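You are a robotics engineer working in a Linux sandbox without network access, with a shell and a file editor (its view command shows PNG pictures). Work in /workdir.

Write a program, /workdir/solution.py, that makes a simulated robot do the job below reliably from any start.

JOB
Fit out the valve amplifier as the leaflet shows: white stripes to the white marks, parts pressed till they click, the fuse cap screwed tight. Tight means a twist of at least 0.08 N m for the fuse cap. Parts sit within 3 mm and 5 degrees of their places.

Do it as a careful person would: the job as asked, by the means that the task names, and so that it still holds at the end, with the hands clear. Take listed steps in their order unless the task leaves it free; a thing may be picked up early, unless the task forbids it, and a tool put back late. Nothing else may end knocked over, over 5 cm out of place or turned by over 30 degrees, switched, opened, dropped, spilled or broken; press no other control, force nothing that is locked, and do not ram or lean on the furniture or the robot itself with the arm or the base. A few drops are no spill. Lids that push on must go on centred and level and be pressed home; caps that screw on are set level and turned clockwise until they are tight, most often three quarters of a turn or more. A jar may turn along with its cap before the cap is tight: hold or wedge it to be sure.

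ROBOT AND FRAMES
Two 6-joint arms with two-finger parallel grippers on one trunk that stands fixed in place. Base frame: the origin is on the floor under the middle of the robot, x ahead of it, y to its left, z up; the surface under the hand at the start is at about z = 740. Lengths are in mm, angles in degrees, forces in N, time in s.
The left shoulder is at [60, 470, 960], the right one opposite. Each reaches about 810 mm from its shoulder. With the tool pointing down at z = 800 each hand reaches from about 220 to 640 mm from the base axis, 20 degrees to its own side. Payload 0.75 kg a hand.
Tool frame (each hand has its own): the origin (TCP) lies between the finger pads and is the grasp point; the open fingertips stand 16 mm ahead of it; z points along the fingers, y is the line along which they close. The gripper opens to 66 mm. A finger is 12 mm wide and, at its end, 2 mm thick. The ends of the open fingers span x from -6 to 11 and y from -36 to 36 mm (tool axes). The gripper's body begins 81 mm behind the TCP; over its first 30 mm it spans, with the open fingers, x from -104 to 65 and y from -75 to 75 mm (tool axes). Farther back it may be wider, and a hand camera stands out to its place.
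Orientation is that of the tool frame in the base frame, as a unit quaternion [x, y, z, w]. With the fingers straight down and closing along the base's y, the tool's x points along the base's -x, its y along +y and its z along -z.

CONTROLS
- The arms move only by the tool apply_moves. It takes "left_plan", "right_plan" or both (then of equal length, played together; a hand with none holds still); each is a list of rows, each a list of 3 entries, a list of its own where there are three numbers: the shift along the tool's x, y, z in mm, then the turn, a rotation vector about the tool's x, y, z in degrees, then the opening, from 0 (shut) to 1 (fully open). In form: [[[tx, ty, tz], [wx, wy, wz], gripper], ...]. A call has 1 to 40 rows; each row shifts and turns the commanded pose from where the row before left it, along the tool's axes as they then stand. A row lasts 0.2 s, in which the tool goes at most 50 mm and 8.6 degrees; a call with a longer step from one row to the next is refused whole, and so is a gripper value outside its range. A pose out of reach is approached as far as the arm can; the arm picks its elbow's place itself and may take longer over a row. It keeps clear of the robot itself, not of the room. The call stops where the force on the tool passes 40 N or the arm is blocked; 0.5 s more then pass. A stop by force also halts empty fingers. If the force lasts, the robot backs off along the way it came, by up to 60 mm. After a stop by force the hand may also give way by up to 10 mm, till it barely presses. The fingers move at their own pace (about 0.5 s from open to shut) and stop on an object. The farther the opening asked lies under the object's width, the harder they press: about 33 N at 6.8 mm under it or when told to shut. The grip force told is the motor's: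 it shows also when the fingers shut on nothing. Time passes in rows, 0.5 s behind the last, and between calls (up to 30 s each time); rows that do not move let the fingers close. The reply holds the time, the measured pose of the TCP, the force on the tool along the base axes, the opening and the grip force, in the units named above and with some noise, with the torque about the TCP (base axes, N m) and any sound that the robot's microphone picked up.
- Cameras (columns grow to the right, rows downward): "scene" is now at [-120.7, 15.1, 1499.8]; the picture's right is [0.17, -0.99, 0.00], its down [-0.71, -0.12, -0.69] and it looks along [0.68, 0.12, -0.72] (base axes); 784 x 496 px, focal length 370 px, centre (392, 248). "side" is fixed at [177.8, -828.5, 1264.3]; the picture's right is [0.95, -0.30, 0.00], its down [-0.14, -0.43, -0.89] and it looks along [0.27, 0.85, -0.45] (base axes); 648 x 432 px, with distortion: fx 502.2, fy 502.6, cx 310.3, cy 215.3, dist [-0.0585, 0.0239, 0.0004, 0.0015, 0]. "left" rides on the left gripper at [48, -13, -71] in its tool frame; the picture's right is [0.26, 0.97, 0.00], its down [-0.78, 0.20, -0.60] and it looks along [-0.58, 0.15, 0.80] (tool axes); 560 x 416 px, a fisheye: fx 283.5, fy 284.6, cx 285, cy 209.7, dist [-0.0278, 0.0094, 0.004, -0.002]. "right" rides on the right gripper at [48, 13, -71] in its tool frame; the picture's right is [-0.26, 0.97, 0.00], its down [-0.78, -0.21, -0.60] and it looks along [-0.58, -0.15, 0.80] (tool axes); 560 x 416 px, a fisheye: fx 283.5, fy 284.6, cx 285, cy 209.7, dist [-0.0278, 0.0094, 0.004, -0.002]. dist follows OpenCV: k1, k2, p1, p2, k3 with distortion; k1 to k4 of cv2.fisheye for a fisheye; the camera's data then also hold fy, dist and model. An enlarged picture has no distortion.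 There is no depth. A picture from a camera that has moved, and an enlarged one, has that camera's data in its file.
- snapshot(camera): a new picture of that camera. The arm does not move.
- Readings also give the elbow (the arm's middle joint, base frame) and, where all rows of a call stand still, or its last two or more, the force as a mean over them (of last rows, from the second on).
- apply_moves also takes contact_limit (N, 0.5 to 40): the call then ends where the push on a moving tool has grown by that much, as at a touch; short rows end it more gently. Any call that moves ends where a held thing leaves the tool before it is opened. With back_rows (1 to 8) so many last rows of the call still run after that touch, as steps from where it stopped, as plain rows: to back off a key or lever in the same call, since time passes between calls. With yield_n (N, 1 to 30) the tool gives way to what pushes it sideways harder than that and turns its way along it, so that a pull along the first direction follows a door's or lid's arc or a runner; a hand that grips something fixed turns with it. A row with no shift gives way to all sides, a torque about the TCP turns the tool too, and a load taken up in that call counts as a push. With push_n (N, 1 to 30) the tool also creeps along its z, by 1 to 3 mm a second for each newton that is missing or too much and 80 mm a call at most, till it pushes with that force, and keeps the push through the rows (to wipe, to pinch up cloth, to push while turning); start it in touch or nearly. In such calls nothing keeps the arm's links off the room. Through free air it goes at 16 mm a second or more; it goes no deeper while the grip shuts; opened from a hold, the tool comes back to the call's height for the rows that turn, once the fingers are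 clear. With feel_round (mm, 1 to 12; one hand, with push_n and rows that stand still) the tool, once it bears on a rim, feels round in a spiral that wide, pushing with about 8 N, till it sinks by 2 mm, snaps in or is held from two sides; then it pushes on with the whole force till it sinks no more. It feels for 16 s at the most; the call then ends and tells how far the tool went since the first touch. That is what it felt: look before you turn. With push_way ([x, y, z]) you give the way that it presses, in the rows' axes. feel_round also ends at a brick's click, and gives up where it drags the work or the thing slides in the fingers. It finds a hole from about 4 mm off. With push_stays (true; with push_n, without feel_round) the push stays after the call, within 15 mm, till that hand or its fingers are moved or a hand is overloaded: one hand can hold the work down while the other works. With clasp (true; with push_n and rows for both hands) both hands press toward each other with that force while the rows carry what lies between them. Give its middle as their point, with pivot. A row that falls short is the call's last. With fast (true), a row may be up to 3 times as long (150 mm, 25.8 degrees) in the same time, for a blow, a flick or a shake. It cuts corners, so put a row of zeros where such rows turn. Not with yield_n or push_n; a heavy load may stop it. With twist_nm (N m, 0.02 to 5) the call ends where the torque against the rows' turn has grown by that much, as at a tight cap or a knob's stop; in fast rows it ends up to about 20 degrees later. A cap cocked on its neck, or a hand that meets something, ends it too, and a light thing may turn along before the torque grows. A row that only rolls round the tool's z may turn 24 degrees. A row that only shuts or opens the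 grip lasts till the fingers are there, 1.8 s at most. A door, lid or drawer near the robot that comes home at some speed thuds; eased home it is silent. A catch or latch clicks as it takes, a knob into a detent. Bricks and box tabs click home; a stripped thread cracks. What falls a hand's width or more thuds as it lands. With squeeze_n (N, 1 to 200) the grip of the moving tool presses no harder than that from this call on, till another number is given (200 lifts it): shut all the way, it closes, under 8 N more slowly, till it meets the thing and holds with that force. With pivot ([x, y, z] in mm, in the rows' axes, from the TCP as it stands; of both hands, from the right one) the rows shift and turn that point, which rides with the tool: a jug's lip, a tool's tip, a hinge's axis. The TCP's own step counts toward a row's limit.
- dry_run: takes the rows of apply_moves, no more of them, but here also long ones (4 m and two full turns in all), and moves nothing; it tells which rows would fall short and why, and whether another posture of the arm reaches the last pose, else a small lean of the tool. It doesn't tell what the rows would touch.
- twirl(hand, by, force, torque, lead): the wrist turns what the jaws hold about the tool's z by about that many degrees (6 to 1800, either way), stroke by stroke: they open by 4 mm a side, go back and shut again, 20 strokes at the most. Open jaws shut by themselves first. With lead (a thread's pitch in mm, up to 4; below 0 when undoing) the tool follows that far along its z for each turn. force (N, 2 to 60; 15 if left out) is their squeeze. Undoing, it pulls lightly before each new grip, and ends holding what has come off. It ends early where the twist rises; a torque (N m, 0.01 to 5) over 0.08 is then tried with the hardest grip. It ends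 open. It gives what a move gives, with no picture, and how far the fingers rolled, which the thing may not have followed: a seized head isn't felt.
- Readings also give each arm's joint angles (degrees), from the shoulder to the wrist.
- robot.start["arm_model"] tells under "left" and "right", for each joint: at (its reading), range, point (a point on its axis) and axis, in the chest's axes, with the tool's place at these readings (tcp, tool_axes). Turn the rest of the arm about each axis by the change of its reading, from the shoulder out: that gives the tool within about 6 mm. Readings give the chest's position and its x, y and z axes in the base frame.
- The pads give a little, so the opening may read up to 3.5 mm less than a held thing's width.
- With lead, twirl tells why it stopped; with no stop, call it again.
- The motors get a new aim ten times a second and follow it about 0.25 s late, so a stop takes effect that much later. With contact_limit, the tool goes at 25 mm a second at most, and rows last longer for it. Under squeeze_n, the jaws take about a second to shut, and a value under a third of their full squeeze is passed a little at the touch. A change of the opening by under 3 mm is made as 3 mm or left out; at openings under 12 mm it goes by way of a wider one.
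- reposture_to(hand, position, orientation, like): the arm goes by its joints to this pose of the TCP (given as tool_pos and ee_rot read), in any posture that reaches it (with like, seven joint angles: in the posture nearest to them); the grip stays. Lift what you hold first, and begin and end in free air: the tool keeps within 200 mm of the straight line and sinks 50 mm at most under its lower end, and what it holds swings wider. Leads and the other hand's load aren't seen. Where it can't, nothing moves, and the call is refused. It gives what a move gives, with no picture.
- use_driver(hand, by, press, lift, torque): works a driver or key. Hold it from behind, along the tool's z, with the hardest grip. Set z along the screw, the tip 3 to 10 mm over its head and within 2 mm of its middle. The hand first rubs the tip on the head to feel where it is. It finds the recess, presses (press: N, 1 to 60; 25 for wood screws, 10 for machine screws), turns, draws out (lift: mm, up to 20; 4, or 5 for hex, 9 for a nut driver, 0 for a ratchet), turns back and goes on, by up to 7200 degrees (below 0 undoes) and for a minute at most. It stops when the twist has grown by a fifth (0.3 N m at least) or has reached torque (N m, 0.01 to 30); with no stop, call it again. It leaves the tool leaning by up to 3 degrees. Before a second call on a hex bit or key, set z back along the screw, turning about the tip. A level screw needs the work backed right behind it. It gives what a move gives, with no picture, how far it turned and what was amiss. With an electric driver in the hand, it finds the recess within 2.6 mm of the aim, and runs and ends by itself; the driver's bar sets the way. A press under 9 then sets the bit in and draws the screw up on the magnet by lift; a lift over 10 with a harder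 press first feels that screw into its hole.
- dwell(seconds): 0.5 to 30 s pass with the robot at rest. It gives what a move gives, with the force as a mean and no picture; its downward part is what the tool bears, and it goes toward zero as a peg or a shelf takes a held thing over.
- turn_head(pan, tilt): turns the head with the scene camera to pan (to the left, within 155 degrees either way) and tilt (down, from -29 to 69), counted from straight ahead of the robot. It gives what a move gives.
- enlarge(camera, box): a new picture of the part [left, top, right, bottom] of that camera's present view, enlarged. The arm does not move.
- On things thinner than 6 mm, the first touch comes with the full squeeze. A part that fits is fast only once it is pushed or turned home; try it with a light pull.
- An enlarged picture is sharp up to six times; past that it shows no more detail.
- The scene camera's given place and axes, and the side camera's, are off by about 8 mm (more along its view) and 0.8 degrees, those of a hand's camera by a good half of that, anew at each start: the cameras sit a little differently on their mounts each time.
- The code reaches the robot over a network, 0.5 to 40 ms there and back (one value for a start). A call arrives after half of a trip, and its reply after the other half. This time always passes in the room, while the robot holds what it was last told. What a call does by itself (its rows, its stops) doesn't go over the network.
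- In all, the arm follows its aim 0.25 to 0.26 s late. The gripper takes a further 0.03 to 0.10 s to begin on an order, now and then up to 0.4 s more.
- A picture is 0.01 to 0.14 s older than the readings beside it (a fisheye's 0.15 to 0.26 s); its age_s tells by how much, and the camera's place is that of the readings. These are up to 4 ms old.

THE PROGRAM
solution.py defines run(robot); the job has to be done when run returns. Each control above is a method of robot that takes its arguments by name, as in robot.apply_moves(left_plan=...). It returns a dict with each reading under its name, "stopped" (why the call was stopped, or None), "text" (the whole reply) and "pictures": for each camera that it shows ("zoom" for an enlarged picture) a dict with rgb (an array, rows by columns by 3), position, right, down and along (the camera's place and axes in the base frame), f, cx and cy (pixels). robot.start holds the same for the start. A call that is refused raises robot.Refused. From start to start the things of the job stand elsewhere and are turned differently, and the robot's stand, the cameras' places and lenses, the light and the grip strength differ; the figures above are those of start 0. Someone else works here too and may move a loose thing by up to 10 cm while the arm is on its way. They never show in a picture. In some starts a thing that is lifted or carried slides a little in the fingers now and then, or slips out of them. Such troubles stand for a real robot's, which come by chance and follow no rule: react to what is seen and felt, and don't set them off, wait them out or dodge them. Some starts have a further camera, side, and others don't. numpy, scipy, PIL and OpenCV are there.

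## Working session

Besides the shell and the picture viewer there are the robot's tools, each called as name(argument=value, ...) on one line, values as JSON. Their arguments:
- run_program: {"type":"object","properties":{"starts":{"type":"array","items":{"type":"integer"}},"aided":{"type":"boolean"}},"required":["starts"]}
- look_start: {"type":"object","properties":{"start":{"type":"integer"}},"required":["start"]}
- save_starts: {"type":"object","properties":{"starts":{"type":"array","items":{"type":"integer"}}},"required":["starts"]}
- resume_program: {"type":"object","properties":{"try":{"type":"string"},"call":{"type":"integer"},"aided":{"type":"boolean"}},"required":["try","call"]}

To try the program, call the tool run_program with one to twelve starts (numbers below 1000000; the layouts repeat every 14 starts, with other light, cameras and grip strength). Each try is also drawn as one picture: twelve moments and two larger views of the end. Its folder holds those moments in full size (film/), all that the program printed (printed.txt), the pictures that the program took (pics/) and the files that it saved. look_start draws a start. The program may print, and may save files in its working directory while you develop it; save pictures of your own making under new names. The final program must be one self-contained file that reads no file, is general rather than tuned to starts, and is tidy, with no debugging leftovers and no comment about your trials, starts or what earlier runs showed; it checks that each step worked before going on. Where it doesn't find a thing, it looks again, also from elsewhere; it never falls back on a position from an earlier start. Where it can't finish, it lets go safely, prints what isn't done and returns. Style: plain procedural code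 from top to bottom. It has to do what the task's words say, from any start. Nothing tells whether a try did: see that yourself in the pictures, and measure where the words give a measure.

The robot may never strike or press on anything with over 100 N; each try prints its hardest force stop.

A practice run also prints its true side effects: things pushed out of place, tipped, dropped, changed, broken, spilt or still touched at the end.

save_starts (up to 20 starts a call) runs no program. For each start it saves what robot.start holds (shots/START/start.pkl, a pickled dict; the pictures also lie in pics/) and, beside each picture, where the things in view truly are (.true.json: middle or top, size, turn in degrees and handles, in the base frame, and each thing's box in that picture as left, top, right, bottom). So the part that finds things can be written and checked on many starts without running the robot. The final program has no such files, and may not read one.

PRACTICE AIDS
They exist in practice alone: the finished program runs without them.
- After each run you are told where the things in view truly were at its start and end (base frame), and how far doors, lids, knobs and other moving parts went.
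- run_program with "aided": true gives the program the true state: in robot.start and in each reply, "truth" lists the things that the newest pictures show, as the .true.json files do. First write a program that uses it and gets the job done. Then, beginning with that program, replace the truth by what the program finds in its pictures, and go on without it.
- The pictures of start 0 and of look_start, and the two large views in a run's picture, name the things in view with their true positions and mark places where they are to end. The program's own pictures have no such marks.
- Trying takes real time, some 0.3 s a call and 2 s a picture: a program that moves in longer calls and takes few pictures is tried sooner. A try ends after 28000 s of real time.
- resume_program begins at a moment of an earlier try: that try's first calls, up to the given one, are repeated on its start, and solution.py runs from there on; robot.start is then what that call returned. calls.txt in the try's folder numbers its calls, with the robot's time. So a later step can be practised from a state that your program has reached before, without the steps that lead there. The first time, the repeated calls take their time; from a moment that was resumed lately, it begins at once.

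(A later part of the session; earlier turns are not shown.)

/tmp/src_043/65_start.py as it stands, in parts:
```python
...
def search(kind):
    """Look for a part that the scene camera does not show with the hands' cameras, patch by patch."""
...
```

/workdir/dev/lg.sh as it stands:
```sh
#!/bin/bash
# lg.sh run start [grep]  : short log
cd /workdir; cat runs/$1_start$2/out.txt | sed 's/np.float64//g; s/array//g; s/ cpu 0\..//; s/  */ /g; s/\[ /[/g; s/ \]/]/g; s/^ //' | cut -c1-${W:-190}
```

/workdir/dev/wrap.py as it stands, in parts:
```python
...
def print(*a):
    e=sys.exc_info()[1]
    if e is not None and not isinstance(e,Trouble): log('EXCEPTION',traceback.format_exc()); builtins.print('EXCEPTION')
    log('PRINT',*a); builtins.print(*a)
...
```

View /workdir/view/a.png

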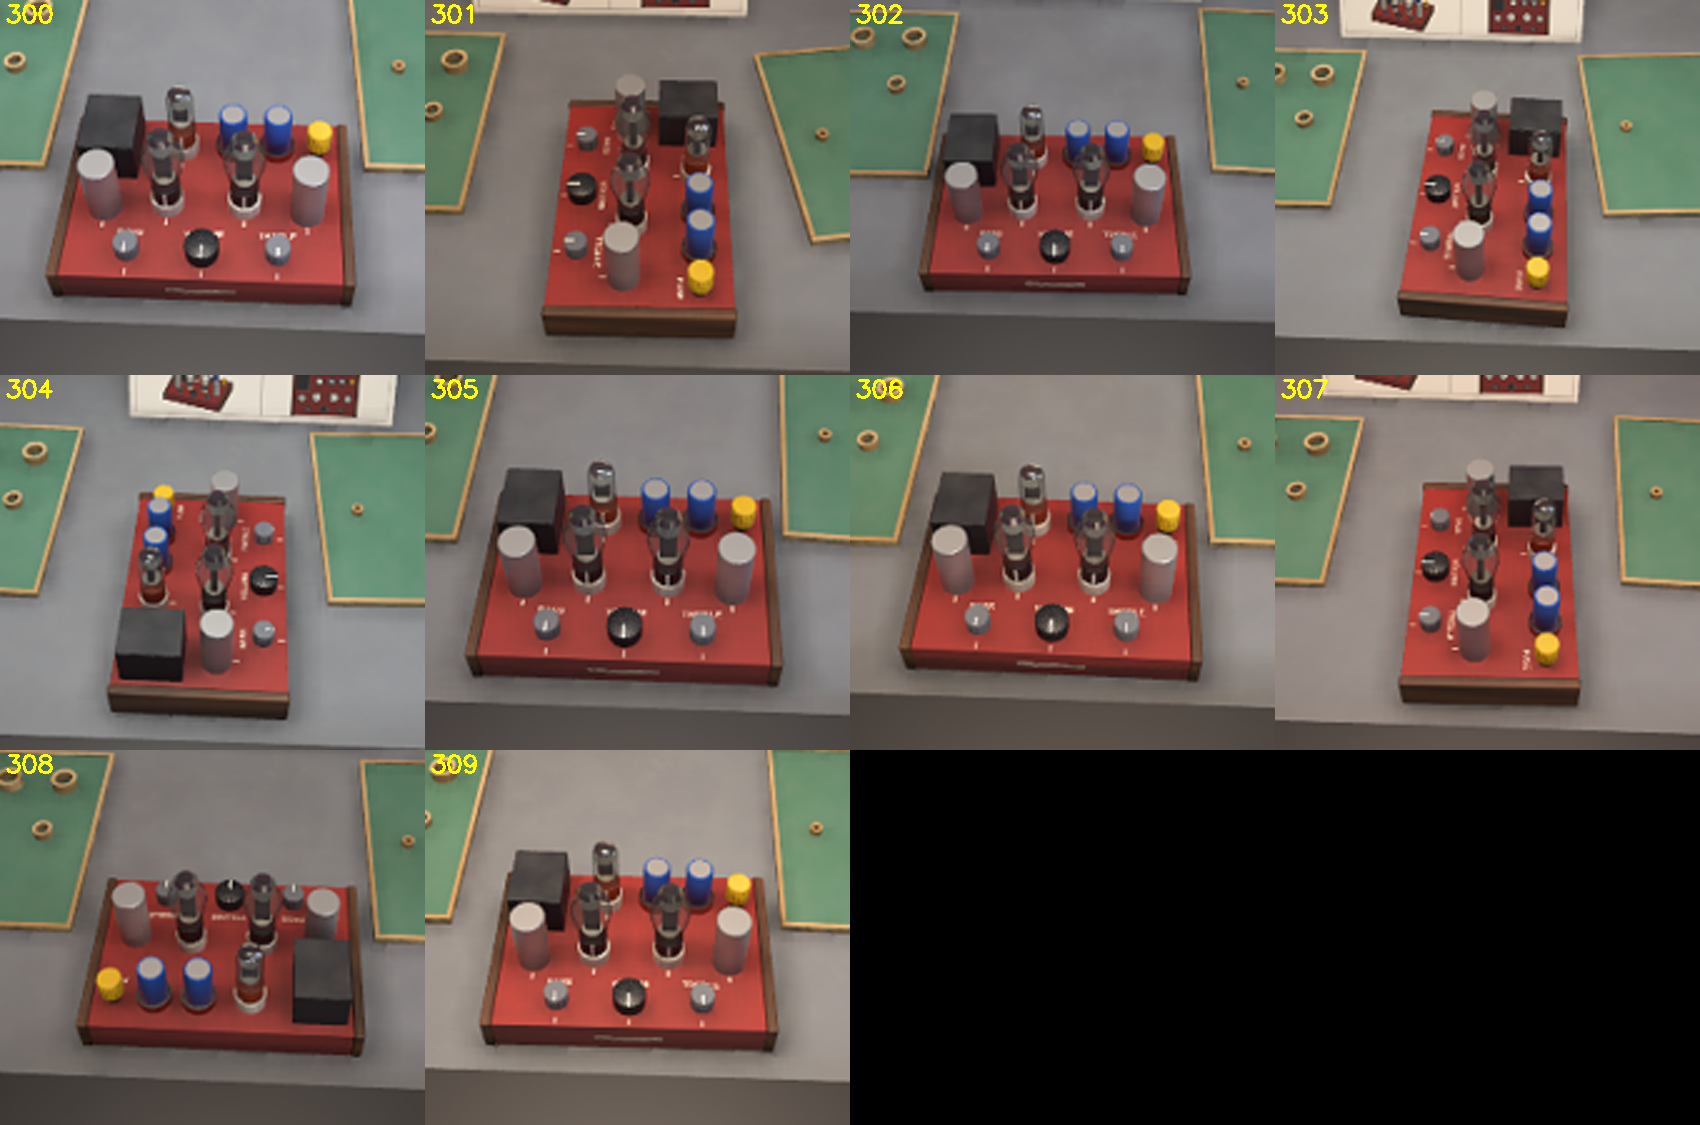

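```bash
cd /workdir; W=300 sh dev/lg.sh 045 300 | awk '/JOB 11/{f=1} f{print}' | cut -c1-250 | head -75
```

```text
1087.5 #617 ======== JOB 11 large valve
1087.5 #617 CHECKPOINT job 11
1087.5 #617 make_room [] 
1096.8 #620 look_closely v182 large valve lying 66/66l 34/26l moved [0. -2. -0.] 3
1107.2 #627 close_on ['left', (31.9)] (True, 30.8)
1109.0 #628 pick_up [] ('large valve', 'left', 'z36 t80 turn-111', 'cost 2.8', False, ([691.4, 223. , 766.9]), 'q', ([17.6, 61.3, 40.2, 4.2, 55.5, -76.2])) cpu 1.2
1109.0 #629 fit v183 left load_seen score 0.57 sup 72 moved [0.1 -0. 1.1 -0.8 -2.5 0.]
1109.0 #629 lies_as_it_did ['left'] (True, (0.57), 'z35 t77 turn-111')
1116.5 #631 fit v184 scene show score 0.60 sup 72 moved [-1.6 7.8 3.1 5.1 -1.1 -0.]
1116.5 #631 stripe_turn [] (122.5, 0, [(0.0, 0), (0.01, -106), (0.0, 0)])
1122.0 #633 fit v185 scene show score 0.65 sup 75 moved [-2.4 3.3 2.1 5.1 -0. 0.]
1122.0 #633 stripe_turn [] (110.6, 1, [(0.0, 0), (0.01, -106), (0.0, 0), (1.48, 110)])
1122.0 #633 find_stripe ['left', 1] None
1122.0 #633 plan_handover ['left'] ('z62 t-0 turn-150', 'cost 3.1', ([435.4, 43.2, 1001.9])) cpu 22.7
1148.9 #635 fit v186 left load_seen score 0.46 sup 54 moved [2.2 -1.6 0.5 -0.7 -4.6 -0.2]
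1148.9 #635 lies_as_it_did ['left'] (True, (0.46), 'z34 t80 turn138')
1154.1 #637 fit v187 right hand_over score 0.56 sup 39 moved [1.6 0.1 1.4 -1.6 -0.5 0.]
1159.4 #640 close_on ['right', (42.0)] (True, 40.8)
1166.2 #643 CHECKPOINT taken
1166.2 #643 stripe_turn [] (0.0, 0, [(0.0, 0)])
1171.4 #645 fit v188 scene show score 0.72 sup 81 moved [0.7 4.2 -0.2 0.2 0.6 -0.]
1171.4 #645 stripe_turn [] (0.2, 1, [(0.0, 0), (0.92, 0)])
1174.2 #647 fit v189 scene show score 0.68 sup 81 moved [-1.7 3.2 -0.7 0. 0.8 -0.]
1174.2 #647 stripe_turn [] (0.1, 2, [(0.0, 0), (0.92, 0), (0.36, 0)])
1174.2 #647 find_stripe ['right', 2] None
1178.4 #648 line_up ['right'] ('z61 t-0 turn-150', 'q', ([60.4, 46.3, 45.7, -0.1, 87.1, 29.9]))
1178.4 #649 fit v190 right chassis_fit score 0.92 sup 201 moved [0.5 0.4 -0.8 0.2 -0.1 -0.1]
1178.4 #651 fit v192 scene chassis_fit score 0.88 sup 274 moved [0.1 0. -0.1 -0. 0. -0.]
1178.4 #651 fit v191 right load_seen score 0.48 sup 86 moved [-1.8 0.7 -3.8 0.2 1.1 0.]
1178.4 #651 LOAD views 2 foot [-3.9 0.1 36.4] lean [1.9 -0.4] change [-1.8 0.7 -3.8 0.2 1.1 0.]
1186.1 #657 bear_down ['right', 10.5, 0] (([0.4, 0.7, 11.3, -0.2, 0.2, -0.3]), 'F', ([-2.7, -6.6, 3.2]), 'w', 40.4)
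1186.1 #657 sinks_past ['right', 14] True
1186.1 #658 fit v193 right chassis_fit score 0.92 sup 203 moved [0.9 0.5 -0.8 0.3 -0.2 -0.1]
1186.1 #660 fit v195 scene chassis_fit score 0.88 sup 249 moved [0.1 0. -0.2 -0. 0. -0.]
1186.1 #660 fit v194 right load_seen score 0.54 sup 98 moved [0.2 -0.5 1.8 -0.3 -0.1 -0.]
1186.1 #660 LOAD views 2 foot [0.2 0.2 13.1] lean [0.2 0.5] change [0.2 -0.5 1.8 -0.3 -0.1 -0.]
1189.2 #661 bear_down ['right', -2] (([-2.8, 5.4, 11. , 0.8, 1.1, -0.8]), 'F', ([5.1, 7.8, 16.3]), 'w', 40.2)
1190.5 #662 bear_down ['right', (6.0), 5] (([-1.6, 3.6, 11. , 0.4, 0.7, -0.9]), 'F', ([5.3, 8.7, 16.6]), 'w', 40.4)
1191.9 #663 bear_down ['right', (6.0), 10] (([-1.3, 3.3, 10.9, 0.3, 0.6, -1.1]), 'F', ([5.9, 8.2, 19.7]), 'w', 40.4)
1193.2 #664 bear_down ['right', (5.9), 15] (([-1.1, 3.3, 10.9, 0.4, 0.5, -1.1]), 'F', ([2.5, 4.8, 24.3]), 'w', 40.4)
1194.5 #665 bear_down ['right', (5.9), 20] (([-1. , 3.3, 10.8, 0.4, 0.5, -1.3]), 'F', ([4.3, 8.6, 31.2]), 'w', 40.4)
1194.5 #666 TEXT apply_moves stopped in row 4 (right hand): the force on the tool passed its limit at 40 N (the readings are from after the stop); the commanded pose is now the measured one stopped in row 4 (right hand): the force on the tool passed 
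1196.5 #667 TROUBLE a move was stopped (stopped in row 4 (right hand): the force on the tool passed its limit at 40 N (the readings are from after the stop); the commanded pose is now the measured one) in ['press_home', 'bear_down', 'play', 'play', '
1196.5 #667 PRINT Trouble: a move was stopped (stopped in row 4 (right hand): the force on the tool passed its limit at 40 N (the readings are from after the stop); the commanded pose is now the measured one).
1204.2 #672 fit v196 scene check_chassis score 0.91 sup 305 moved [0.1 -0.1 0. 0. 0. -0.]
1204.2 #672 check_chassis [] ((0.2), ([347.4, 55.2, 788. , 0. , 0. , -90.]))
1204.2 #678 survey 2s 3 of 3 black k/s73(379,-345) grey kn/s78(460,-345) grey kn/s78(339,-122)
1204.2 #678 ======== JOB 11 large valve
1204.2 #678 CHECKPOINT job 11
1204.2 #679 fit v203 scene seat_error score 0.67 sup 71 moved [-0.1 0.2 1.6 0.3 0.1 0.]
1204.2 #679 seat_error ['scene'] 1.59
1215.5 #682 fit v204 left chassis_fit score 0.88 sup 170 moved [0. 0.2 0.4 0. -0.1 -0.]
1224.2 #689 bear_down ['left', -2] (([3.3, 0.5, 1.6, 0.2, -0.5, -0.1]), 'F', ([5.3, -7.1, 11.5]), 'w', 0.0)
1225.5 #690 bear_down ['left', (-3.4), 8] (([2.8, 0.7, 1.8, 0.4, -0.6, 0.1]), 'F', ([2.9, -5.6, 17.9]), 'w', 0.0)
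1225.5 #691 TEXT apply_moves None heard: snap
1226.8 #691 bear_down ['left', (-3.2), 14] (([1.5, -0.5, 0.7, 0.2, -0.4, 0.1]), 'F', ([1.7, -3.1, 24.7]), 'w', 0.0)
1227.7 #692 bear_down ['left', (0.2), 5] (([0.7, -0.9, 0.9, 0. , 0. , 0.1]), 'F', ([-3.1, 3.3, 5.7]), 'w', 0.0)
1227.7 #692 press_home ['left'] heard: snap
1229.3 #693 press_on_top [] 
1229.3 #693 ======== JOB 12 black knob
1229.3 #693 CHECKPOINT job 12
1229.3 #693 make_room [] 
1237.0 #696 look_closely v205 black knob standing 86/65s 59/45s 59/45s moved [0. -0. 2.] 0
1244.9 #701 close_on ['right', (34.0), 0] (True, 33.0)
1246.8 #702 pick_up [] ('black knob', 'right', 'z13 t-6 turn180', 'cost 0.3', True, ([379.5, -345.7, 742.]), 'q', ([22.2, 16.8, 126.2, -3.4, 31.3, 16.5])) cpu 1.2
1246.8 #702 CHECKPOINT taken
1251.5 #703 line_up ['right'] ('z12 t-6 turn180', 'q', ([69.2, 50.3, 52.6, -5.9, 75.1, 70.4]))
1251.5 #704 fit v206 right chassis_fit score 0.85 sup 172 moved [1.4 0.4 -0.8 0.1 -0.1 0.]
1251.5 #706 fit v208 scene chassis_fit score 0.87 sup 138 moved [0.1 -0.2 0.5 0. -0.1 -0.1]
1251.5 #706 fit v207 right load_seen score 0.62 sup 109 moved [0.2 1. -2.4 0.6 -0.4 0.3]
1251.5 #706 fit v207 right load_seen score 0.30 sup 44 moved [0.6 -0.5 0.7 -0.9 -1. 4.]
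1251.5 #706 fit v207 right load_seen score 0.30 sup 45 moved [0.4 -0.5 0.7 -0.9 0.4 -3.2]
1251.5 #706 fit v207 right load_seen score 0.28 sup 42 moved [0.4 -0.5 0.6 -0.8 -0.5 3.6]
1251.5 #706 fit v207 right load_seen score 0.29 sup 44 moved [0.3 -0.6 0.6 -0.7 0.5 1.3]
1251.5 #706 fit v207 right load_seen score 0.29 sup 44 moved [0.2 -0.6 0.7 -0.8 0.6 -2.2]
```

```bash
cd /workdir; W=300 sh dev/lg.sh 045 308 | awk '/JOB 6/{f=1} f{print}' | cut -c1-250 | head -60; cat dev/tr.py | head -80
```

```text
591.4 #346 ======== JOB 6 small valve
591.4 #346 CHECKPOINT job 6
591.4 #346 make_room [] 
599.0 #349 look_closely v105 small valve lying 52/51l 31/18l moved [1. 1. -3.] 6
607.5 #354 close_on ['left', (20.4)] (True, 19.6)
609.4 #355 pick_up [] ('small valve', 'left', 'z18 t-90 turn90', 'cost 3.1', False, ([570.9, 445.1, 752.3]), 'q', ([2.6, 43.2, 75. , -5.2, 58.9, 59.3])) cpu 1.3
609.4 #356 fit v106 left load_seen score 0.60 sup 38 moved [-4. 0. -1.8 -0.5 5. 0.]
609.4 #356 lies_as_it_did ['left'] (True, (0.6), 'z19 t-95 turn90')
614.5 #358 fit v107 scene show score 0.63 sup 38 moved [-1.1 -0.1 0.4 -0.6 1.7 -0.]
614.5 #358 stripe_turn [] (144.5, 0, [(0.0, 0), (0.0, 0), (0.0, 0)])
618.7 #360 fit v108 scene show score 0.57 sup 37 moved [-0.4 -0. -0.5 0.3 1.5 -0.]
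618.7 #360 stripe_turn [] (-174.9, 1, [(0.0, 0), (0.0, 0), (0.0, 0), (0.33, -175)])
618.7 #360 find_stripe ['left', 1] None
618.7 #360 plan_handover ['left'] ('z45 t-42 turn75', 'cost 6.8', ([332.3, 49.8, 1086.3]))
623.4 #362 fit v109 left load_seen score 0.54 sup 33 moved [-0.7 0.1 0.4 -0.2 -1.9 0.]
623.4 #362 lies_as_it_did ['left'] (True, (0.54), 'z19 t-97 turn-95')
627.5 #364 fit v110 right hand_over score 0.55 sup 33 moved [0.3 1. 1.2 0.3 -0. -0.]
635.3 #369 close_on ['right', (20.4)] (True, 18.8)
642.2 #372 CHECKPOINT taken
642.2 #372 stripe_turn [] (0.0, 0, [(0.0, 0)])
646.8 #374 fit v111 scene show score 0.77 sup 52 moved [2.9 1. 0.7 0.8 0.6 0.]
646.8 #374 stripe_turn [] (7.8, 1, [(0.0, 0), (0.8, 7)])
649.5 #376 fit v112 scene show score 0.77 sup 54 moved [-0.2 2.5 -0.1 0.5 1.3 -0.]
649.5 #376 stripe_turn [] (7.6, 2, [(0.0, 0), (0.8, 7), (1.04, 7)])
649.5 #376 find_stripe ['right', 2] None
657.3 #377 line_up ['right'] ('z45 t-42 turn67', 'q', ([63.9, 53. , 49.5, 5.2, 35.9, -7.5]))
657.3 #378 fit v113 right chassis_fit score 0.79 sup 159 moved [-0.8 0.8 -1.8 0.2 -0.1 0.2]
657.3 #380 fit v115 scene chassis_fit score 0.87 sup 237 moved [-0.1 0.2 0.2 0. -0. 0.1]
657.3 #380 fit v114 right load_seen score 0.65 sup 51 moved [0.4 -0.7 -0.4 0.2 1.6 0.]
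657.3 #380 LOAD views 2 foot [3. 1.4 26.7] lean [2. -0.3] change [0.4 -0.7 -0.4 0.2 1.6 0.]
664.6 #386 bear_down ['right', 6.5, 0] (([0.8, -0.3, 9.5, -0.3, -0.5, -0.1]), 'F', ([1.8, 3. , 3.2]), 'w', 18.8)
665.7 #387 bear_down ['right', 6.5, 2] (([0.7, -0.4, 9. , -0.5, -0.4, -0.]), 'F', ([3.4, 6.1, 4.7]), 'w', 18.8)
666.8 #388 bear_down ['right', 6.5, 4] (([-1.5, 0.7, 5.3, -0.3, 0.3, 0.4]), 'F', ([-0.4, -0.5, 5.5]), 'w', 18.8)
666.8 #388 sinks_past ['right', 10] True
666.8 #389 fit v116 right chassis_fit score 0.79 sup 153 moved [0. 0.7 0.2 0.1 -0.2 0.2]
666.8 #391 fit v118 scene chassis_fit score 0.86 sup 200 moved [-0.2 0.3 0.3 -0. 0.1 0.]
666.8 #391 fit v117 right load_seen score 0.63 sup 49 moved [2.4 -1.1 -0. -1.6 -3.8 -0.]
666.8 #391 LOAD views 2 foot [0.2 -0.2 3.1] lean [-3.3 1.8] change [2.4 -1.1 -0. -1.6 -3.8 -0.]
669.1 #392 bear_down ['right', -2] (([0.1, -0.3, 3.8, -0.3, -0.3, 0.2]), 'F', ([-1.6, -1.7, 6.7]), 'w', 18.8)
670.5 #393 bear_down ['right', (-1.2), 5] (([0.1, -0.5, 3.4, -0.4, -0. , 0.3]), 'F', ([2.6, 4.3, 11.1]), 'w', 18.8)
671.8 #394 bear_down ['right', (-1.6), 10] (([-0.5, -0.3, 3.3, -0.6, 0.3, 0.5]), 'F', ([5.4, 10.5, 15.5]), 'w', 18.6)
673.1 #395 bear_down ['right', (-1.7), 15] (([-1.6, -0.1, 3.2, -1.2, 0.7, 1.1]), 'F', ([4.4, 10.5, 19.8]), 'w', 18.4)
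674.4 #396 bear_down ['right', (-1.8), 20] (([-3. , 0.6, 3.2, -1. , 1.3, 1.2]), 'F', ([6.1, 9.3, 23.]), 'w', 18.6)
674.4 #397 TEXT apply_moves stopped in row 4 (right hand): the force on the tool passed its limit at 40 N (the readings are from after the stop); the commanded pose is now the measured one stopped in row 4 (right hand): the force on the tool passed i
676.4 #398 TROUBLE a move was stopped (stopped in row 4 (right hand): the force on the tool passed its limit at 40 N (the readings are from after the stop); the commanded pose is now the measured one) in ['press_home', 'bear_down', 'play', 'play', 'p
676.4 #398 PRINT Trouble: a move was stopped (stopped in row 4 (right hand): the force on the tool passed its limit at 40 N (the readings are from after the stop); the commanded pose is now the measured one).
684.8 #403 fit v119 scene check_chassis score 0.87 sup 380 moved [-0.1 0.2 -0. -0. -0. 0.1]
684.8 #403 check_chassis [] ((0.4), ([345.9, 58.8, 788. , 0. , 0. , 90.9]))
684.8 #409 survey 9s 8 of 8 black k/s76(319,-231) brown-b/l54(718,521) large v/l60(663,275) large v/l56(606,326) screen/l61(496,372) screen/l58(304,271) grey kn/s82(439,-368) grey kn/s78(310,-131)
684.8 #409 ======== JOB 6 small valve
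684.8 #409 CHECKPOINT job 6
684.8 #410 fit v126 scene seat_error score 0.69 sup 50 moved [0.2 -0.4 1.5 -0.5 -0.4 -0.]
684.8 #410 seat_error ['scene'] 1.47
703.5 #413 fit v127 left chassis_fit score 0.80 sup 256 moved [0.3 0. -0.6 0.2 0.3 -0.]
707.9 #415 bear_down ['left', -2] (([-2.5, -1.1, 2.1, -0.5, 0.6, -0.2]), 'F', ([0.6, -1.7, 11.6]), 'w', 0.0)
709.2 #416 bear_down ['left', (-2.9), 8] (([-2.6, -1. , 1.2, -0.4, 0.5, 0.]), 'F', ([2.1, -3.7, 19.3]), 'w', 0.0)
709.2 #417 TEXT apply_moves None heard: snap
710.5 #417 bear_down ['left', (-3.8), 14] (([-1.2, 0. , 0.3, -0.2, 0.4, -0.]), 'F', ([0.2, -1.3, 27.5]), 'w', 0.0)
711.4 #418 bear_down ['left', (-0.2), 5] (([-0.2, 0.7, 0.9, 0.3, -0.1, 0.]), 'F', ([-1.2, 2.2, 7.]), 'w', 0.0)
711.4 #418 press_home ['left'] heard: snap
traced('check_chassis',lambda r:(round(r,1),d6(world.chassis)))
traced('choose_handles',lambda r,g:r and [(h,carry(o.hold,PAD).round(),int(acos(-o.hold[2,2])),round(float(o.cost),1)) for h,o in r.items()])
def hs(H): return 'z%.0f t%.0f turn%.0f'%(carry(H,PAD)[2],atan2(H[2,0],-H[2,2]),heading(H[:3,1]))
traced('pick_up',lambda o,*a:(o.part.kind.name,o.hand,hs(o.hold),'cost %.1f'%o.cost,o.fits,o.part.pose[:3,3],'q',joints(o.hand)))
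traced('close_on',lambda r,h,k,T,w,*a:(r,arms[h].width))
traced('plan_handover',lambda o,*a:o and (hs(o.hold),'cost %.1f'%o.cost,o.pose[:3,3]))
traced('stripe_turn',lambda r,s,*a:(round(float(wrap(r[0])),1),int(r[1]),[(round(float(np.nanmax(np.r_[x,0])),2),int(wrap(TURNS[np.nan_to_num(x).argmax()]))) for x in s]))
traced('end_is_closed',lambda r,view,T:(r,np.ptp(np.percentile(np.log(sample(view.rgb,project(view,carry(T,np.vstack([ring_points(r,76,24) for r in (3,6,9,12,14)])))).mean(-1)+10),(5,95)))))
traced('bear_down',lambda r,h,seat,*a:(d6(inv(seat)@tool(h)@arms[h].load.pose),'F',force(h),'w',arms[h].width))
traced('line_up',lambda r,h,job:(hs(inv(arms[h].load.pose)),'q',joints(h)))
traced('set_down',lambda r,*a,**k:world.loose[-1].pose[:3,3]); traced('drag',lambda r,g:(d6(world.chassis),[arms[h].width for h in HANDS]))
traced('press_home',lambda r,*a:state.heard); traced('press_on_top'); traced('find_stripe',lambda r,*a:r); traced('seat_error',lambda r,*a:r); traced('search'); traced('make_room'); traced('roll_aside',lambda r,p,w:w)
traced('tighten',lambda r,j:state.reading['right_wrist_torque']+state.reading['left_wrist_torque'])
_fit_part,_seat_part,_tighten,_play=fit_part,seat_part,tighten,play
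def fit_part(job):
    log('======== JOB',JOBS.index(job),job.kind.name); checkpoint('job %d'%JOBS.index(job)); DEV.job=job
    return _fit_part(job)
def seat_part(hand,job):
    checkpoint('taken'); r=_seat_part(hand,job); true_offset(job.kind,job.pose,'END'); return r
def tighten(job):
    checkpoint('tighten'); r=_tighten(job); true_offset(job.kind,job.pose,'TIGHT'); return r
def play(plans,*a,**k):
    r=_play(plans,*a,**k)
    if 'twist_nm' in k: log('  stroke',r,[(arms[h].width,joints(h)[5].round(),state.reading[h+'_wrist_torque']) for h in plans])
    return r
_load_seen,_views_of_load,_sinks_past=load_seen,views_of_load,sinks_past
def views_of_load(hand,job):
    c,v=_views_of_load(hand,job); DEV.seat=c@job.pose; return c,v
def load_seen(hand,views):
    p=_load_seen(hand,views)
    r=p; p=r[0]
    if sys._getframe(1).f_code.co_name=='pass_rim':
        m=inv(DEV.seat)@tool(hand)@p; log('  twist %.1f'%heading(m[:3,0])) if arms[hand].load.kind in KNOBS else 0; log('  LOAD views',len(views),'foot',m[:3,3],'lean',np.degrees(m[:2,2]),'change',d6(inv(arms[hand].load.pose)@p))
    return r
traced('sinks_past',lambda r,*a:r); traced('lies_as_it_did',lambda r,h:(r,round(arms[h].load.score,2),hs(inv(arms[h].load.pose)))); traced('find_load',lambda r,h:hs(inv(arms[h].load.pose))); traced('look_down',lambda r,*a:bool(r))
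_look_closely,_matched=look_closely,matched
def matched(view,*a):
    r=_matched(view,*a)
    if hasattr(view,'id'): DEV.found.append(r)
    return r
def look_closely(hand,part):
    DEV.found=[]; T0=part.pose
    try: return _look_closely(hand,part)
    finally: log('look_closely v%d'%DEV.views,part.kind.name,part.stance,' '.join('%d/%d%s'%(100*b.edges,100*b.score,b.stance[0]) for b in sorted(DEV.found,key=lambda b:-b.score)[:3]),'moved',(middle_of(part.kind,part.pose)-middle_of(part.kind,T0)).round(),int(angle(T0[:3,2],part.pose[:3,2])))
_stripe_signs=stripe_signs
def stripe_signs(view,kind,T):
    dump(dict(T=T,kind=kind,covers=view.covers),'v/%03d_stripe.pkl'%view.id); return _stripe_signs(view,kind,T)
_run=run
@session
def run(robot): _run(robot)
def go_on(ck,last=99,tight=False):
    @session
    def run(robot):
        resume(robot,'/workdir/runs/'+ck)
        if tight: persist(tighten,JOBS[2])
        for job in JOBS[:last+1]:
            if job in world.fitted: continue
            persist(fit_part,job)
            if job.kind is CAP: persist(tighten,job)
        clear_hands()
    return run
_drag_play=play
def play(plans,*a,**k):
    f=sys._getframe(1)
    if f.f_code.co_name=='drag': log('  drag pulls',f.f_locals['pull'][:2],f.f_locals['couple'][:2],'F',force('left'),force('right'),[arms[h].width for h in HANDS],d6(world.chassis)[[0,1,5]])
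    return _drag_play(plans,*a,**k)
```

```bash
cd /workdir; cat > /tmp/c.py <<'E'
import glob,re,collections,numpy as np
S=collections.defaultdict(list)
for f in sorted(glob.glob('/workdir/runs/04[5]_start*/out.txt')+glob.glob('/workdir/runs/039_start*/out.txt')):
    L=open(f,errors='ignore').read().splitlines(); job=None; last=None; rim=None; top=False
    for i,l in enumerate(L):
        m=re.search(r'JOB (\d+) (.*)',l)
        if m: job=m.group(2).strip()
        m=re.search(r"sinks_past \['\w+', (\d+)\] True",l)
        if m: rim=int(m.group(1)); last=None
        m=re.search(r'LOAD views \d foot \[\s*(\S+)\s+(\S+)\s+(\S+?)\s*\]',l)
        if m and rim is not None and last is None: last=float(m.group(3))
        m=re.search(r"bear_down \['\w+', (-2|4)\] .*?\[\s*(\S+?)\s*,\s*(\S+?)\s*,\s*(\S+?)\s*,.*'w', (\S+)\)",l)
        if m and rim is not None and float(m.group(5))>1:
            S[job].append((rim,last,float(m.group(4)),f.split('/')[-2])); rim=None
for k,v in S.items():
    a=np.array([x[:3] for x in v],float)
    print(k,len(v),'rim',a[0,0],'seen z-rim pct',np.percentile(a[:,1]-a[:,0],(0,10,50,90,100)).round(1),'first bear',np.percentile(a[:,2],(0,10,50,90,100)).round(1))
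    for x in v:
        if x[2]>x[0]-5.5 or x[1]>x[0]-1: print('     ',x)
E
python /tmp/c.py
```

```text
transformer cover 19 rim 40.0 seen z-rim pct [-7.5 -6.7 -4.  -1.2 -0.9] first bear [-1.8 -0.6  0.1  1.6  3. ]
      (40, 39.1, -0.5, '045_start306')
fuse 19 rim 20.0 seen z-rim pct [-13.6  -5.5  -3.8  -3.   -2.7] first bear [-0.4 -0.3 -0.1  0.9  1.5]
fuse cap 19 rim 20.0 seen z-rim pct [-7.6 -5.4 -2.8 -2.  -1.3] first bear [4.1 4.9 5.5 7.9 8.9]
capacitor 38 rim 12.0 seen z-rim pct [-5.7 -3.8 -2.8 -2.2 -1.7] first bear [3.4 4.  4.8 5.4 7. ]
      (12, 8.1, 7.0, '045_start305')
small valve 37 rim 10.0 seen z-rim pct [-7.8 -7.2 -4.1 -2.2 -1.5] first bear [0.8 1.3 1.7 2.3 3.8]
brown-based valve 18 rim 14.0 seen z-rim pct [-7.9 -6.3 -4.9 -2.6 -2.3] first bear [1.3 1.4 1.6 2.6 3.9]
screen 36 rim 13.0 seen z-rim pct [-9.  -5.5 -3.7 -3.  -2.1] first bear [-0.7 -0.2  0.8  7.3  8.6]
      (13, 9.1, 8.3, '039_start201')
      (13, 9.9, 8.6, '045_start305')
large valve 36 rim 14.0 seen z-rim pct [-10.2  -7.   -3.9  -2.2  -0.9] first bear [-0.5  1.4  1.8  2.3 11. ]
      (14, 13.1, 11.0, '045_start300')
black knob 18 rim 13.0 seen z-rim pct [-5.9 -5.  -3.6 -2.2 -1.5] first bear [1.2 1.5 1.9 2.1 2.3]
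grey knob 36 rim 13.0 seen z-rim pct [-8.1 -6.2 -4.4 -2.7 -1.7] first bear [1.5 1.7 2.2 2.6 4.8]
```

```bash
cd /workdir; cat src/10_geo.py src/15_arm.py src/35_hand.py
```

```text
"""Fit out the valve amplifier with two arms, as its leaflet shows."""
import contextlib
import itertools

import cv2
import numpy as np
from scipy.linalg import expm
from scipy.ndimage import gaussian_filter1d, maximum_filter1d
from scipy.optimize import least_squares
from scipy.spatial import ConvexHull
from scipy.spatial.transform import Rotation

# ---------------------------------------------------------------------------------------------
# Poses (4 x 4 matrices; millimetres and degrees) and convex solids
# ---------------------------------------------------------------------------------------------
X, Y, Z = np.eye(3)
norm, inv = np.linalg.norm, np.linalg.inv


class Record:
    """A bundle of named values."""

    def __init__(self, **values):
        vars(self).update(values)


def unit(v):
    v = np.asarray(v, float)
    return v / np.maximum(norm(v, axis=-1, keepdims=True), 1e-9)


def wrap(a):
    return (a + 180) % 360 - 180


def sin(a):
    return np.sin(np.radians(a))


def cos(a):
    return np.cos(np.radians(a))


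def atan2(y, x):
    return np.degrees(np.arctan2(y, x))


def acos(value):
    return np.degrees(np.arccos(np.clip(value, -1, 1)))


def angle(a, b):
    return acos(unit(a) @ unit(b))


def shift(x=0., y=0., z=0.):
    return np.array([[1., 0, 0, x], [0, 1, 0, y], [0, 0, 1, z], [0, 0, 0, 1]])


def rx(a):
    c, s = cos(a), sin(a)
    return np.array([[1, 0, 0, 0], [0, c, -s, 0], [0, s, c, 0], [0, 0, 0, 1.]])


def ry(a):
    c, s = cos(a), sin(a)
    return np.array([[c, 0, s, 0], [0, 1, 0, 0], [-s, 0, c, 0], [0, 0, 0, 1.]])


def rz(a):
    c, s = cos(a), sin(a)
    return np.array([[c, -s, 0, 0], [s, c, 0, 0], [0, 0, 1, 0], [0, 0, 0, 1.]])


def frame(position, axes=np.eye(3)):
    T = np.eye(4)
    T[:3, :3], T[:3, 3] = axes, position
    return T


def along(position, z, x_hint):
    """The pose with this z axis whose x axis is nearest to the hint."""
    y = unit(np.cross(z, x_hint))
    return frame(position, np.column_stack([np.cross(y, unit(z)), y, unit(z)]))


def carry(T, points):
    """The points moved by T, or by each of an array of poses."""
    if T.ndim > 2:
        return points @ np.swapaxes(T[..., :3, :3], -1, -2) + T[..., None, :3, 3]
    return np.asarray(points, float) @ T[:3, :3].T + T[:3, 3]


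def turn_of(T):
    return np.degrees(Rotation.from_matrix(T[:3, :3]).as_rotvec())


def turned(rotation_vector, position=(0, 0, 0)):
    return frame(position, Rotation.from_rotvec(np.radians(rotation_vector)).as_matrix())


def heading(v):
    return atan2(v[1], v[0])


def between(A, B, share):
    T = A @ turned(turn_of(inv(A) @ B) * share)
    T[:3, 3] = A[:3, 3] + share * (B[:3, 3] - A[:3, 3])
    return T


def screw(twist):
    v, w = twist[:3], twist[3:]
    return expm(np.array([[0, -w[2], w[1], v[0]], [w[2], 0, -w[0], v[1]], [-w[1], w[0], 0, v[2]], [0, 0, 0, 0]]))


def freedom(T, slide, swing):
    """Twists (rows) that shift along and turn about the axes of T by so much each."""
    rows = [np.r_[T[:3, i] * s, 0, 0, 0] for i, s in enumerate(slide) if s]
    spins = [T[:3, i] * np.radians(s) for i, s in enumerate(swing) if s]
    return np.array(rows + [np.r_[np.cross(T[:3, 3], w), w] for w in spins]).reshape(-1, 6)


def ring_points(radius, z, count=16, centre=(0, 0)):
    a = np.arange(count) * 360 / count
    return np.column_stack([centre[0] + radius * cos(a), centre[1] + radius * sin(a), np.full(count, float(z))])


def hull(points):
    """A convex solid: its corners and its faces' planes (rows n, d with n . x + d <= 0 inside)."""
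    points = np.asarray(points, float)
    planes = np.unique(np.round(ConvexHull(points).equations, 5), axis=0)
    middle = (points.min(0) + points.max(0)) / 2
    return Record(points=points, planes=planes, middle=middle, reach=norm(points - middle, axis=1).max())


def block(xs, ys, zs):
    return hull(list(itertools.product(xs, ys, zs)))


def drum(radius, z0, z1, centre=(0, 0), top_radius=None):
    return hull(np.vstack([ring_points(radius, z0, 16, centre), ring_points(top_radius or radius, z1, 16, centre)]))


def placed(T, solids):
    back = inv(T)
    return [Record(points=carry(T, s.points), planes=s.planes @ back, middle=carry(T, s.middle), reach=s.reach)
            for s in solids]


def depth_outside(solid, points):
    return (points @ solid.planes[:, :3].T + solid.planes[:, 3]).max(-1)


def gap(points, solids):
    """No more than the distance from the solids to the nearest of the points (of each set of them)."""
    return np.min([depth_outside(solid, points).min(-1) for solid in solids], 0)


def skin(solid, step):
    """Points all over a solid's surface, about a step apart."""
    low, high = solid.points.min(0), solid.points.max(0)
    grid = np.array(list(itertools.product(*[np.linspace(a, b, int((b - a) / step) + 2) for a, b in zip(low, high)])))
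    depth = depth_outside(solid, grid)
    return np.vstack([solid.points, grid[(depth < 0.1) & (depth > -0.6 * step)]])


def hidden(points, eye, solids, grow=-0.4):
    """Which of the points the solids (grown by so much) hide from the eye."""
    covered = np.zeros(len(points), bool)
    if not len(points):
        return covered
    middle = points.mean(0)
    extent, way = norm(points - middle, axis=1).max(), eye - middle
    for solid in solids:
        nearest = middle + way * np.clip((solid.middle - middle) @ way / (way @ way), 0, 1)
        if norm(solid.middle - nearest) > solid.reach + extent + 1:
            continue
        at_point = points @ solid.planes[:, :3].T + solid.planes[:, 3] - grow
        at_eye = solid.planes[:, :3] @ eye + solid.planes[:, 3] - grow
        slope = at_eye - at_point
        cross = -at_point / np.where(np.abs(slope) < 1e-9, 1e-9, slope)
        enter = np.where(slope < 0, cross, 0).max(1)
        leave = np.where(slope >= 0, cross, 1).min(1)
        covered |= np.maximum(enter, 0) < np.minimum(leave, 1)
    return covered


# ---------------------------------------------------------------------------------------------
# The arms: waist, shoulder, elbow, forearm roll, wrist pitch, wrist roll
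# ---------------------------------------------------------------------------------------------
HANDS = ("left", "right")
OTHER = {"left": "right", "right": "left"}
SIDE = {"left": -1, "right": 1}
SHOULDER = {"left": np.array([60., 470, 960]), "right": np.array([60., -470, 960])}
UPPER_ARM, ELBOW_OFFSET, FOREARM, WRIST = 305.85, 11.23, 300., 199.7
LOWEST = np.array([-175., -104, 2, -175, 4, -175])
HIGHEST = np.array([175., 70, 178, 175, 126, 175])
STIFFNESS = np.array([0.75, 4.6, 4.0, 0.17, 0.65, 0.18])     # N m a degree
OPENING = 66.
DOWN = ry(180)
arms = {hand: Record(offsets=np.zeros(7)) for hand in HANDS}


def links(hand, q):
    """The frames of the six joints (each turns about its z, y, y, x, y, x) and of the tool."""
    s = SIDE[hand]
    waist = shift(*SHOULDER[hand]) @ rz(s * q[0])
    upper = waist @ ry(q[1] + ELBOW_OFFSET)
    fore = upper @ shift(z=UPPER_ARM) @ ry(q[2] - ELBOW_OFFSET - 90)
    rolled = fore @ shift(FOREARM) @ rx(s * q[3])
    pitched = rolled @ ry(q[4])
    last = pitched @ rx(s * q[5])
    return [waist, upper, fore, rolled, pitched, last, last @ shift(WRIST) @ ry(90)]


def forward(hand, q):
    return links(hand, q)[-1]


def posture(hand, T, slack=4.):
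    """The joint angles that reach T (or each of an array of poses); NaN where they would come
    within the slack (millimetres, degrees) of the arm's limits."""
    wrist = T[..., :3, 3] - WRIST * T[..., :3, 2] - SHOULDER[hand]
    far, waist = norm(wrist, axis=-1), atan2(wrist[..., 1], wrist[..., 0])
    bend = acos((far ** 2 - UPPER_ARM ** 2 - FOREARM ** 2) / (2 * UPPER_ARM * FOREARM))
    rise = 90 - acos(wrist[..., 2] / far) + atan2(FOREARM * sin(bend), UPPER_ARM + FOREARM * cos(bend))
    ahead = np.stack([cos(waist) * cos(bend - rise), sin(waist) * cos(bend - rise), -sin(bend - rise)], -1)
    left = np.stack([-sin(waist), cos(waist), 0 * waist], -1)
    M = np.stack([ahead, left, np.cross(ahead, left)], -2) @ T[..., :3, :3]
    q = np.stack([SIDE[hand] * waist, 90 - rise - ELBOW_OFFSET, bend + ELBOW_OFFSET,
                  SIDE[hand] * atan2(M[..., 1, 2], -M[..., 2, 2]), acos(M[..., 0, 2]),
                  SIDE[hand] * atan2(M[..., 0, 1], -M[..., 0, 0])], -1)
    motors, margins = q - arms[hand].offsets[:6], slack * np.array([1, 0.3, 1, 1, 1, 1])
    good = (far < UPPER_ARM + FOREARM - slack) & ((motors > LOWEST + margins) & (motors < HIGHEST - margins)).all(-1)
    return np.where(good[..., None], q, np.nan)


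def strain(q):
    """How awkward a posture is: 0 when easy, infinite when out of reach."""
    beyond = (np.maximum(q - [90, 60, 150, 100, 108, 150], 0) / [30, 10, 10, 40, 10, 15]
              + np.maximum([-90, -70, 46, -100, 30, -150] - q, 0) / [30, 10, 16, 40, 12, 15])
    return np.nan_to_num((beyond ** 2).sum(-1), nan=np.inf)


def jacobian(hand, q, point=(0, 0, 0)):
    """Rows, one a joint: how a point of the tool moves (metres a radian) and how the tool turns."""
    frames = links(hand, q)
    axes = np.array([F[:3, i] for F, i in zip(frames, (2, 1, 1, 0, 1, 0))])
    axes[[0, 3, 5]] *= SIDE[hand]
    levers = carry(frames[-1], point) - np.array([F[:3, 3] for F in frames[:6]])
    return np.hstack([np.cross(axes, levers) / 1000, axes])


def shoulder_load(hand, q):
    """The torque (N m) of the arm's weight about the shoulder."""
    frames = links(hand, q)
    return sum(weight * carry(inv(frames[0]), frames[i][:3, 3])[0] for i, weight in ((2, 7.9), (4, 7.5), (6, 3))) / 1000


def lead(hand, q, way):
    """How far the motors' aims have to be ahead for the joints to move in these ways (+1, -1)."""
    load = shoulder_load(hand, q)
    sag = jacobian(hand, q, (-17, 0, -100))[:, 2] * [0, 0, 1.25, 5, 2, 16] - [0, 0.16 * load, 0, 0, 0, 0]
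    return sag + way * np.array([0.13, 0.17 + 0.085 * load, 0.35, 0.16, 0.17, 0.13])


# ---------------------------------------------------------------------------------------------
# The hand, in the tool frame
# ---------------------------------------------------------------------------------------------
MOUNT = {"left": turned([-31.14, -23.95, 72.41], [48, -12.7, -71]),
         "right": turned([-25.69, -33.34, 100.74], [48, 12.7, -71])}
FINGER = np.array([(16.5, -1, 9, 0, 1.5), (0, -6.8, 12.5, 1.5, 7), (-26, -16, 18, 4, 17.5),
                   (-42, -22, 25, 4, 26), (-72, -26, 26, 3, 26)])           # z, x from, x to, y from, y to
PAD, TIP = np.array([3.5, 0, 8]), np.array([4, 0, 16.5])
PALM = {hand: [block((-24, 24), (-75, 75), (-96, -72)), block((-28, 25), (-21, 21), (-135, -96)),
               block((-108, -28), (-23, 23), (-138, -96)), drum(35, -200, -135),
               block((40, 66), (SIDE[hand] * 13 - 13, SIDE[hand] * 13 + 13), (-90, -64))] for hand in HANDS}
FINGER_SOLIDS = {s: [hull([(x, s * y, row[0]) for row in rows for x in row[1:3] for y in row[3:]])
                     for rows in (FINGER[:3], FINGER[2:])] for s in (-1, 1)}


def finger_solids(width):
    return [solid for s, solids in FINGER_SOLIDS.items() for solid in placed(shift(y=s * width / 2), solids)]


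def finger_edges(width):
    """The fingers' outlines as the hand's own camera sees them."""
    rows = []
    for s in (-1, 1):
        edges = [((9.45, 1.5, 14), (14.6, 11, -10), (0, 1, 1), 1)]
        if width > 18:
            edges += [((-1.9, 0.16, 14), (-15.85, 3.9, -26), (-1, -0.3, 0), 1),
                      ((-1, 0.25, 16.1), (7, -0.45, 17.2), (0, -1, 1), 2)]
        for a, b, bright, weight in edges:
            a, b = (np.array([a, b]) + [0, width / 2, 0]) * [1, s, 1]
            rows.append(line_edge(a, b, np.multiply(bright, [1, s, 1]), weight, 1.5))
    return np.vstack(rows)
```

```bash
cd /workdir; cat > dev/unused.py <<'E'
import ast,glob,collections,builtins
src=''.join(open(f).read() for f in sorted(glob.glob('/workdir/src/*.py'))); t=ast.parse(src)
loads=collections.Counter(n.id for n in ast.walk(t) if isinstance(n,ast.Name) and isinstance(n.ctx,ast.Load))
top=[]
for n in t.body:
    if isinstance(n,(ast.FunctionDef,ast.ClassDef)): top.append(n.name)
    elif isinstance(n,(ast.Import,ast.ImportFrom)): top+=[(a.asname or a.name) for a in n.names]
    else: top+=[m.id for m in ast.walk(n) if isinstance(m,ast.Name) and isinstance(m.ctx,ast.Store)]
print('unused top',[x for x in set(top) if not loads[x]])
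print('twice',[x for x,c in collections.Counter(n.name for n in t.body if isinstance(n,ast.FunctionDef)).items() if c>1])
for f in t.body:
    if isinstance(f,ast.FunctionDef):
        st={m.id for m in ast.walk(f) if isinstance(m,ast.Name) and isinstance(m.ctx,ast.Store)}|{a.arg for m in ast.walk(f) if isinstance(m,ast.arguments) for a in m.args+m.kwonlyargs+[x for x in (m.vararg,m.kwarg) if x]}
        st|={m.name for m in ast.walk(f) if isinstance(m,(ast.FunctionDef,ast.ExceptHandler)) and m is not f and m.name}
        ld={m.id for m in ast.walk(f) if isinstance(m,ast.Name) and isinstance(m.ctx,ast.Load)}
        if st-ld-{'_'}: print(f.name,'unused',st-ld-{'_'})
        if ld-st-set(top)-set(dir(builtins)): print(f.name,'UNDEFINED',ld-st-set(top)-set(dir(builtins)))
at=collections.Counter(n.attr for n in ast.walk(t) if isinstance(n,ast.Attribute) and isinstance(n.ctx,ast.Load))
kw={k.arg for n in ast.walk(t) if isinstance(n,ast.Call) and getattr(n.func,'id','')=='Record' for k in n.keywords}|{n.attr for n in ast.walk(t) if isinstance(n,ast.Attribute) and isinstance(n.ctx,ast.Store)}
print('unread fields',[k for k in kw if k and not at[k]])
print('lines',src.count('\n'),'longest',sorted(map(len,src.splitlines()))[-8:],'over120',sum(len(l)>120 for l in src.splitlines()))
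E
python dev/unused.py
```

```text
unused top ['run', '_']
twice []
fuse_outline unused {'kind'}
find_trays unused {'eye'}
calibrate unused {'eye'}
handle_options unused {'T'}
fuse_in_stand unused {'eye'}
get_bearings unused {'attempt'}
unread fields ['reading', 'rows']
lines 2699 longest [124, 124, 125, 126, 126, 128, 129, 134] over120 23
```

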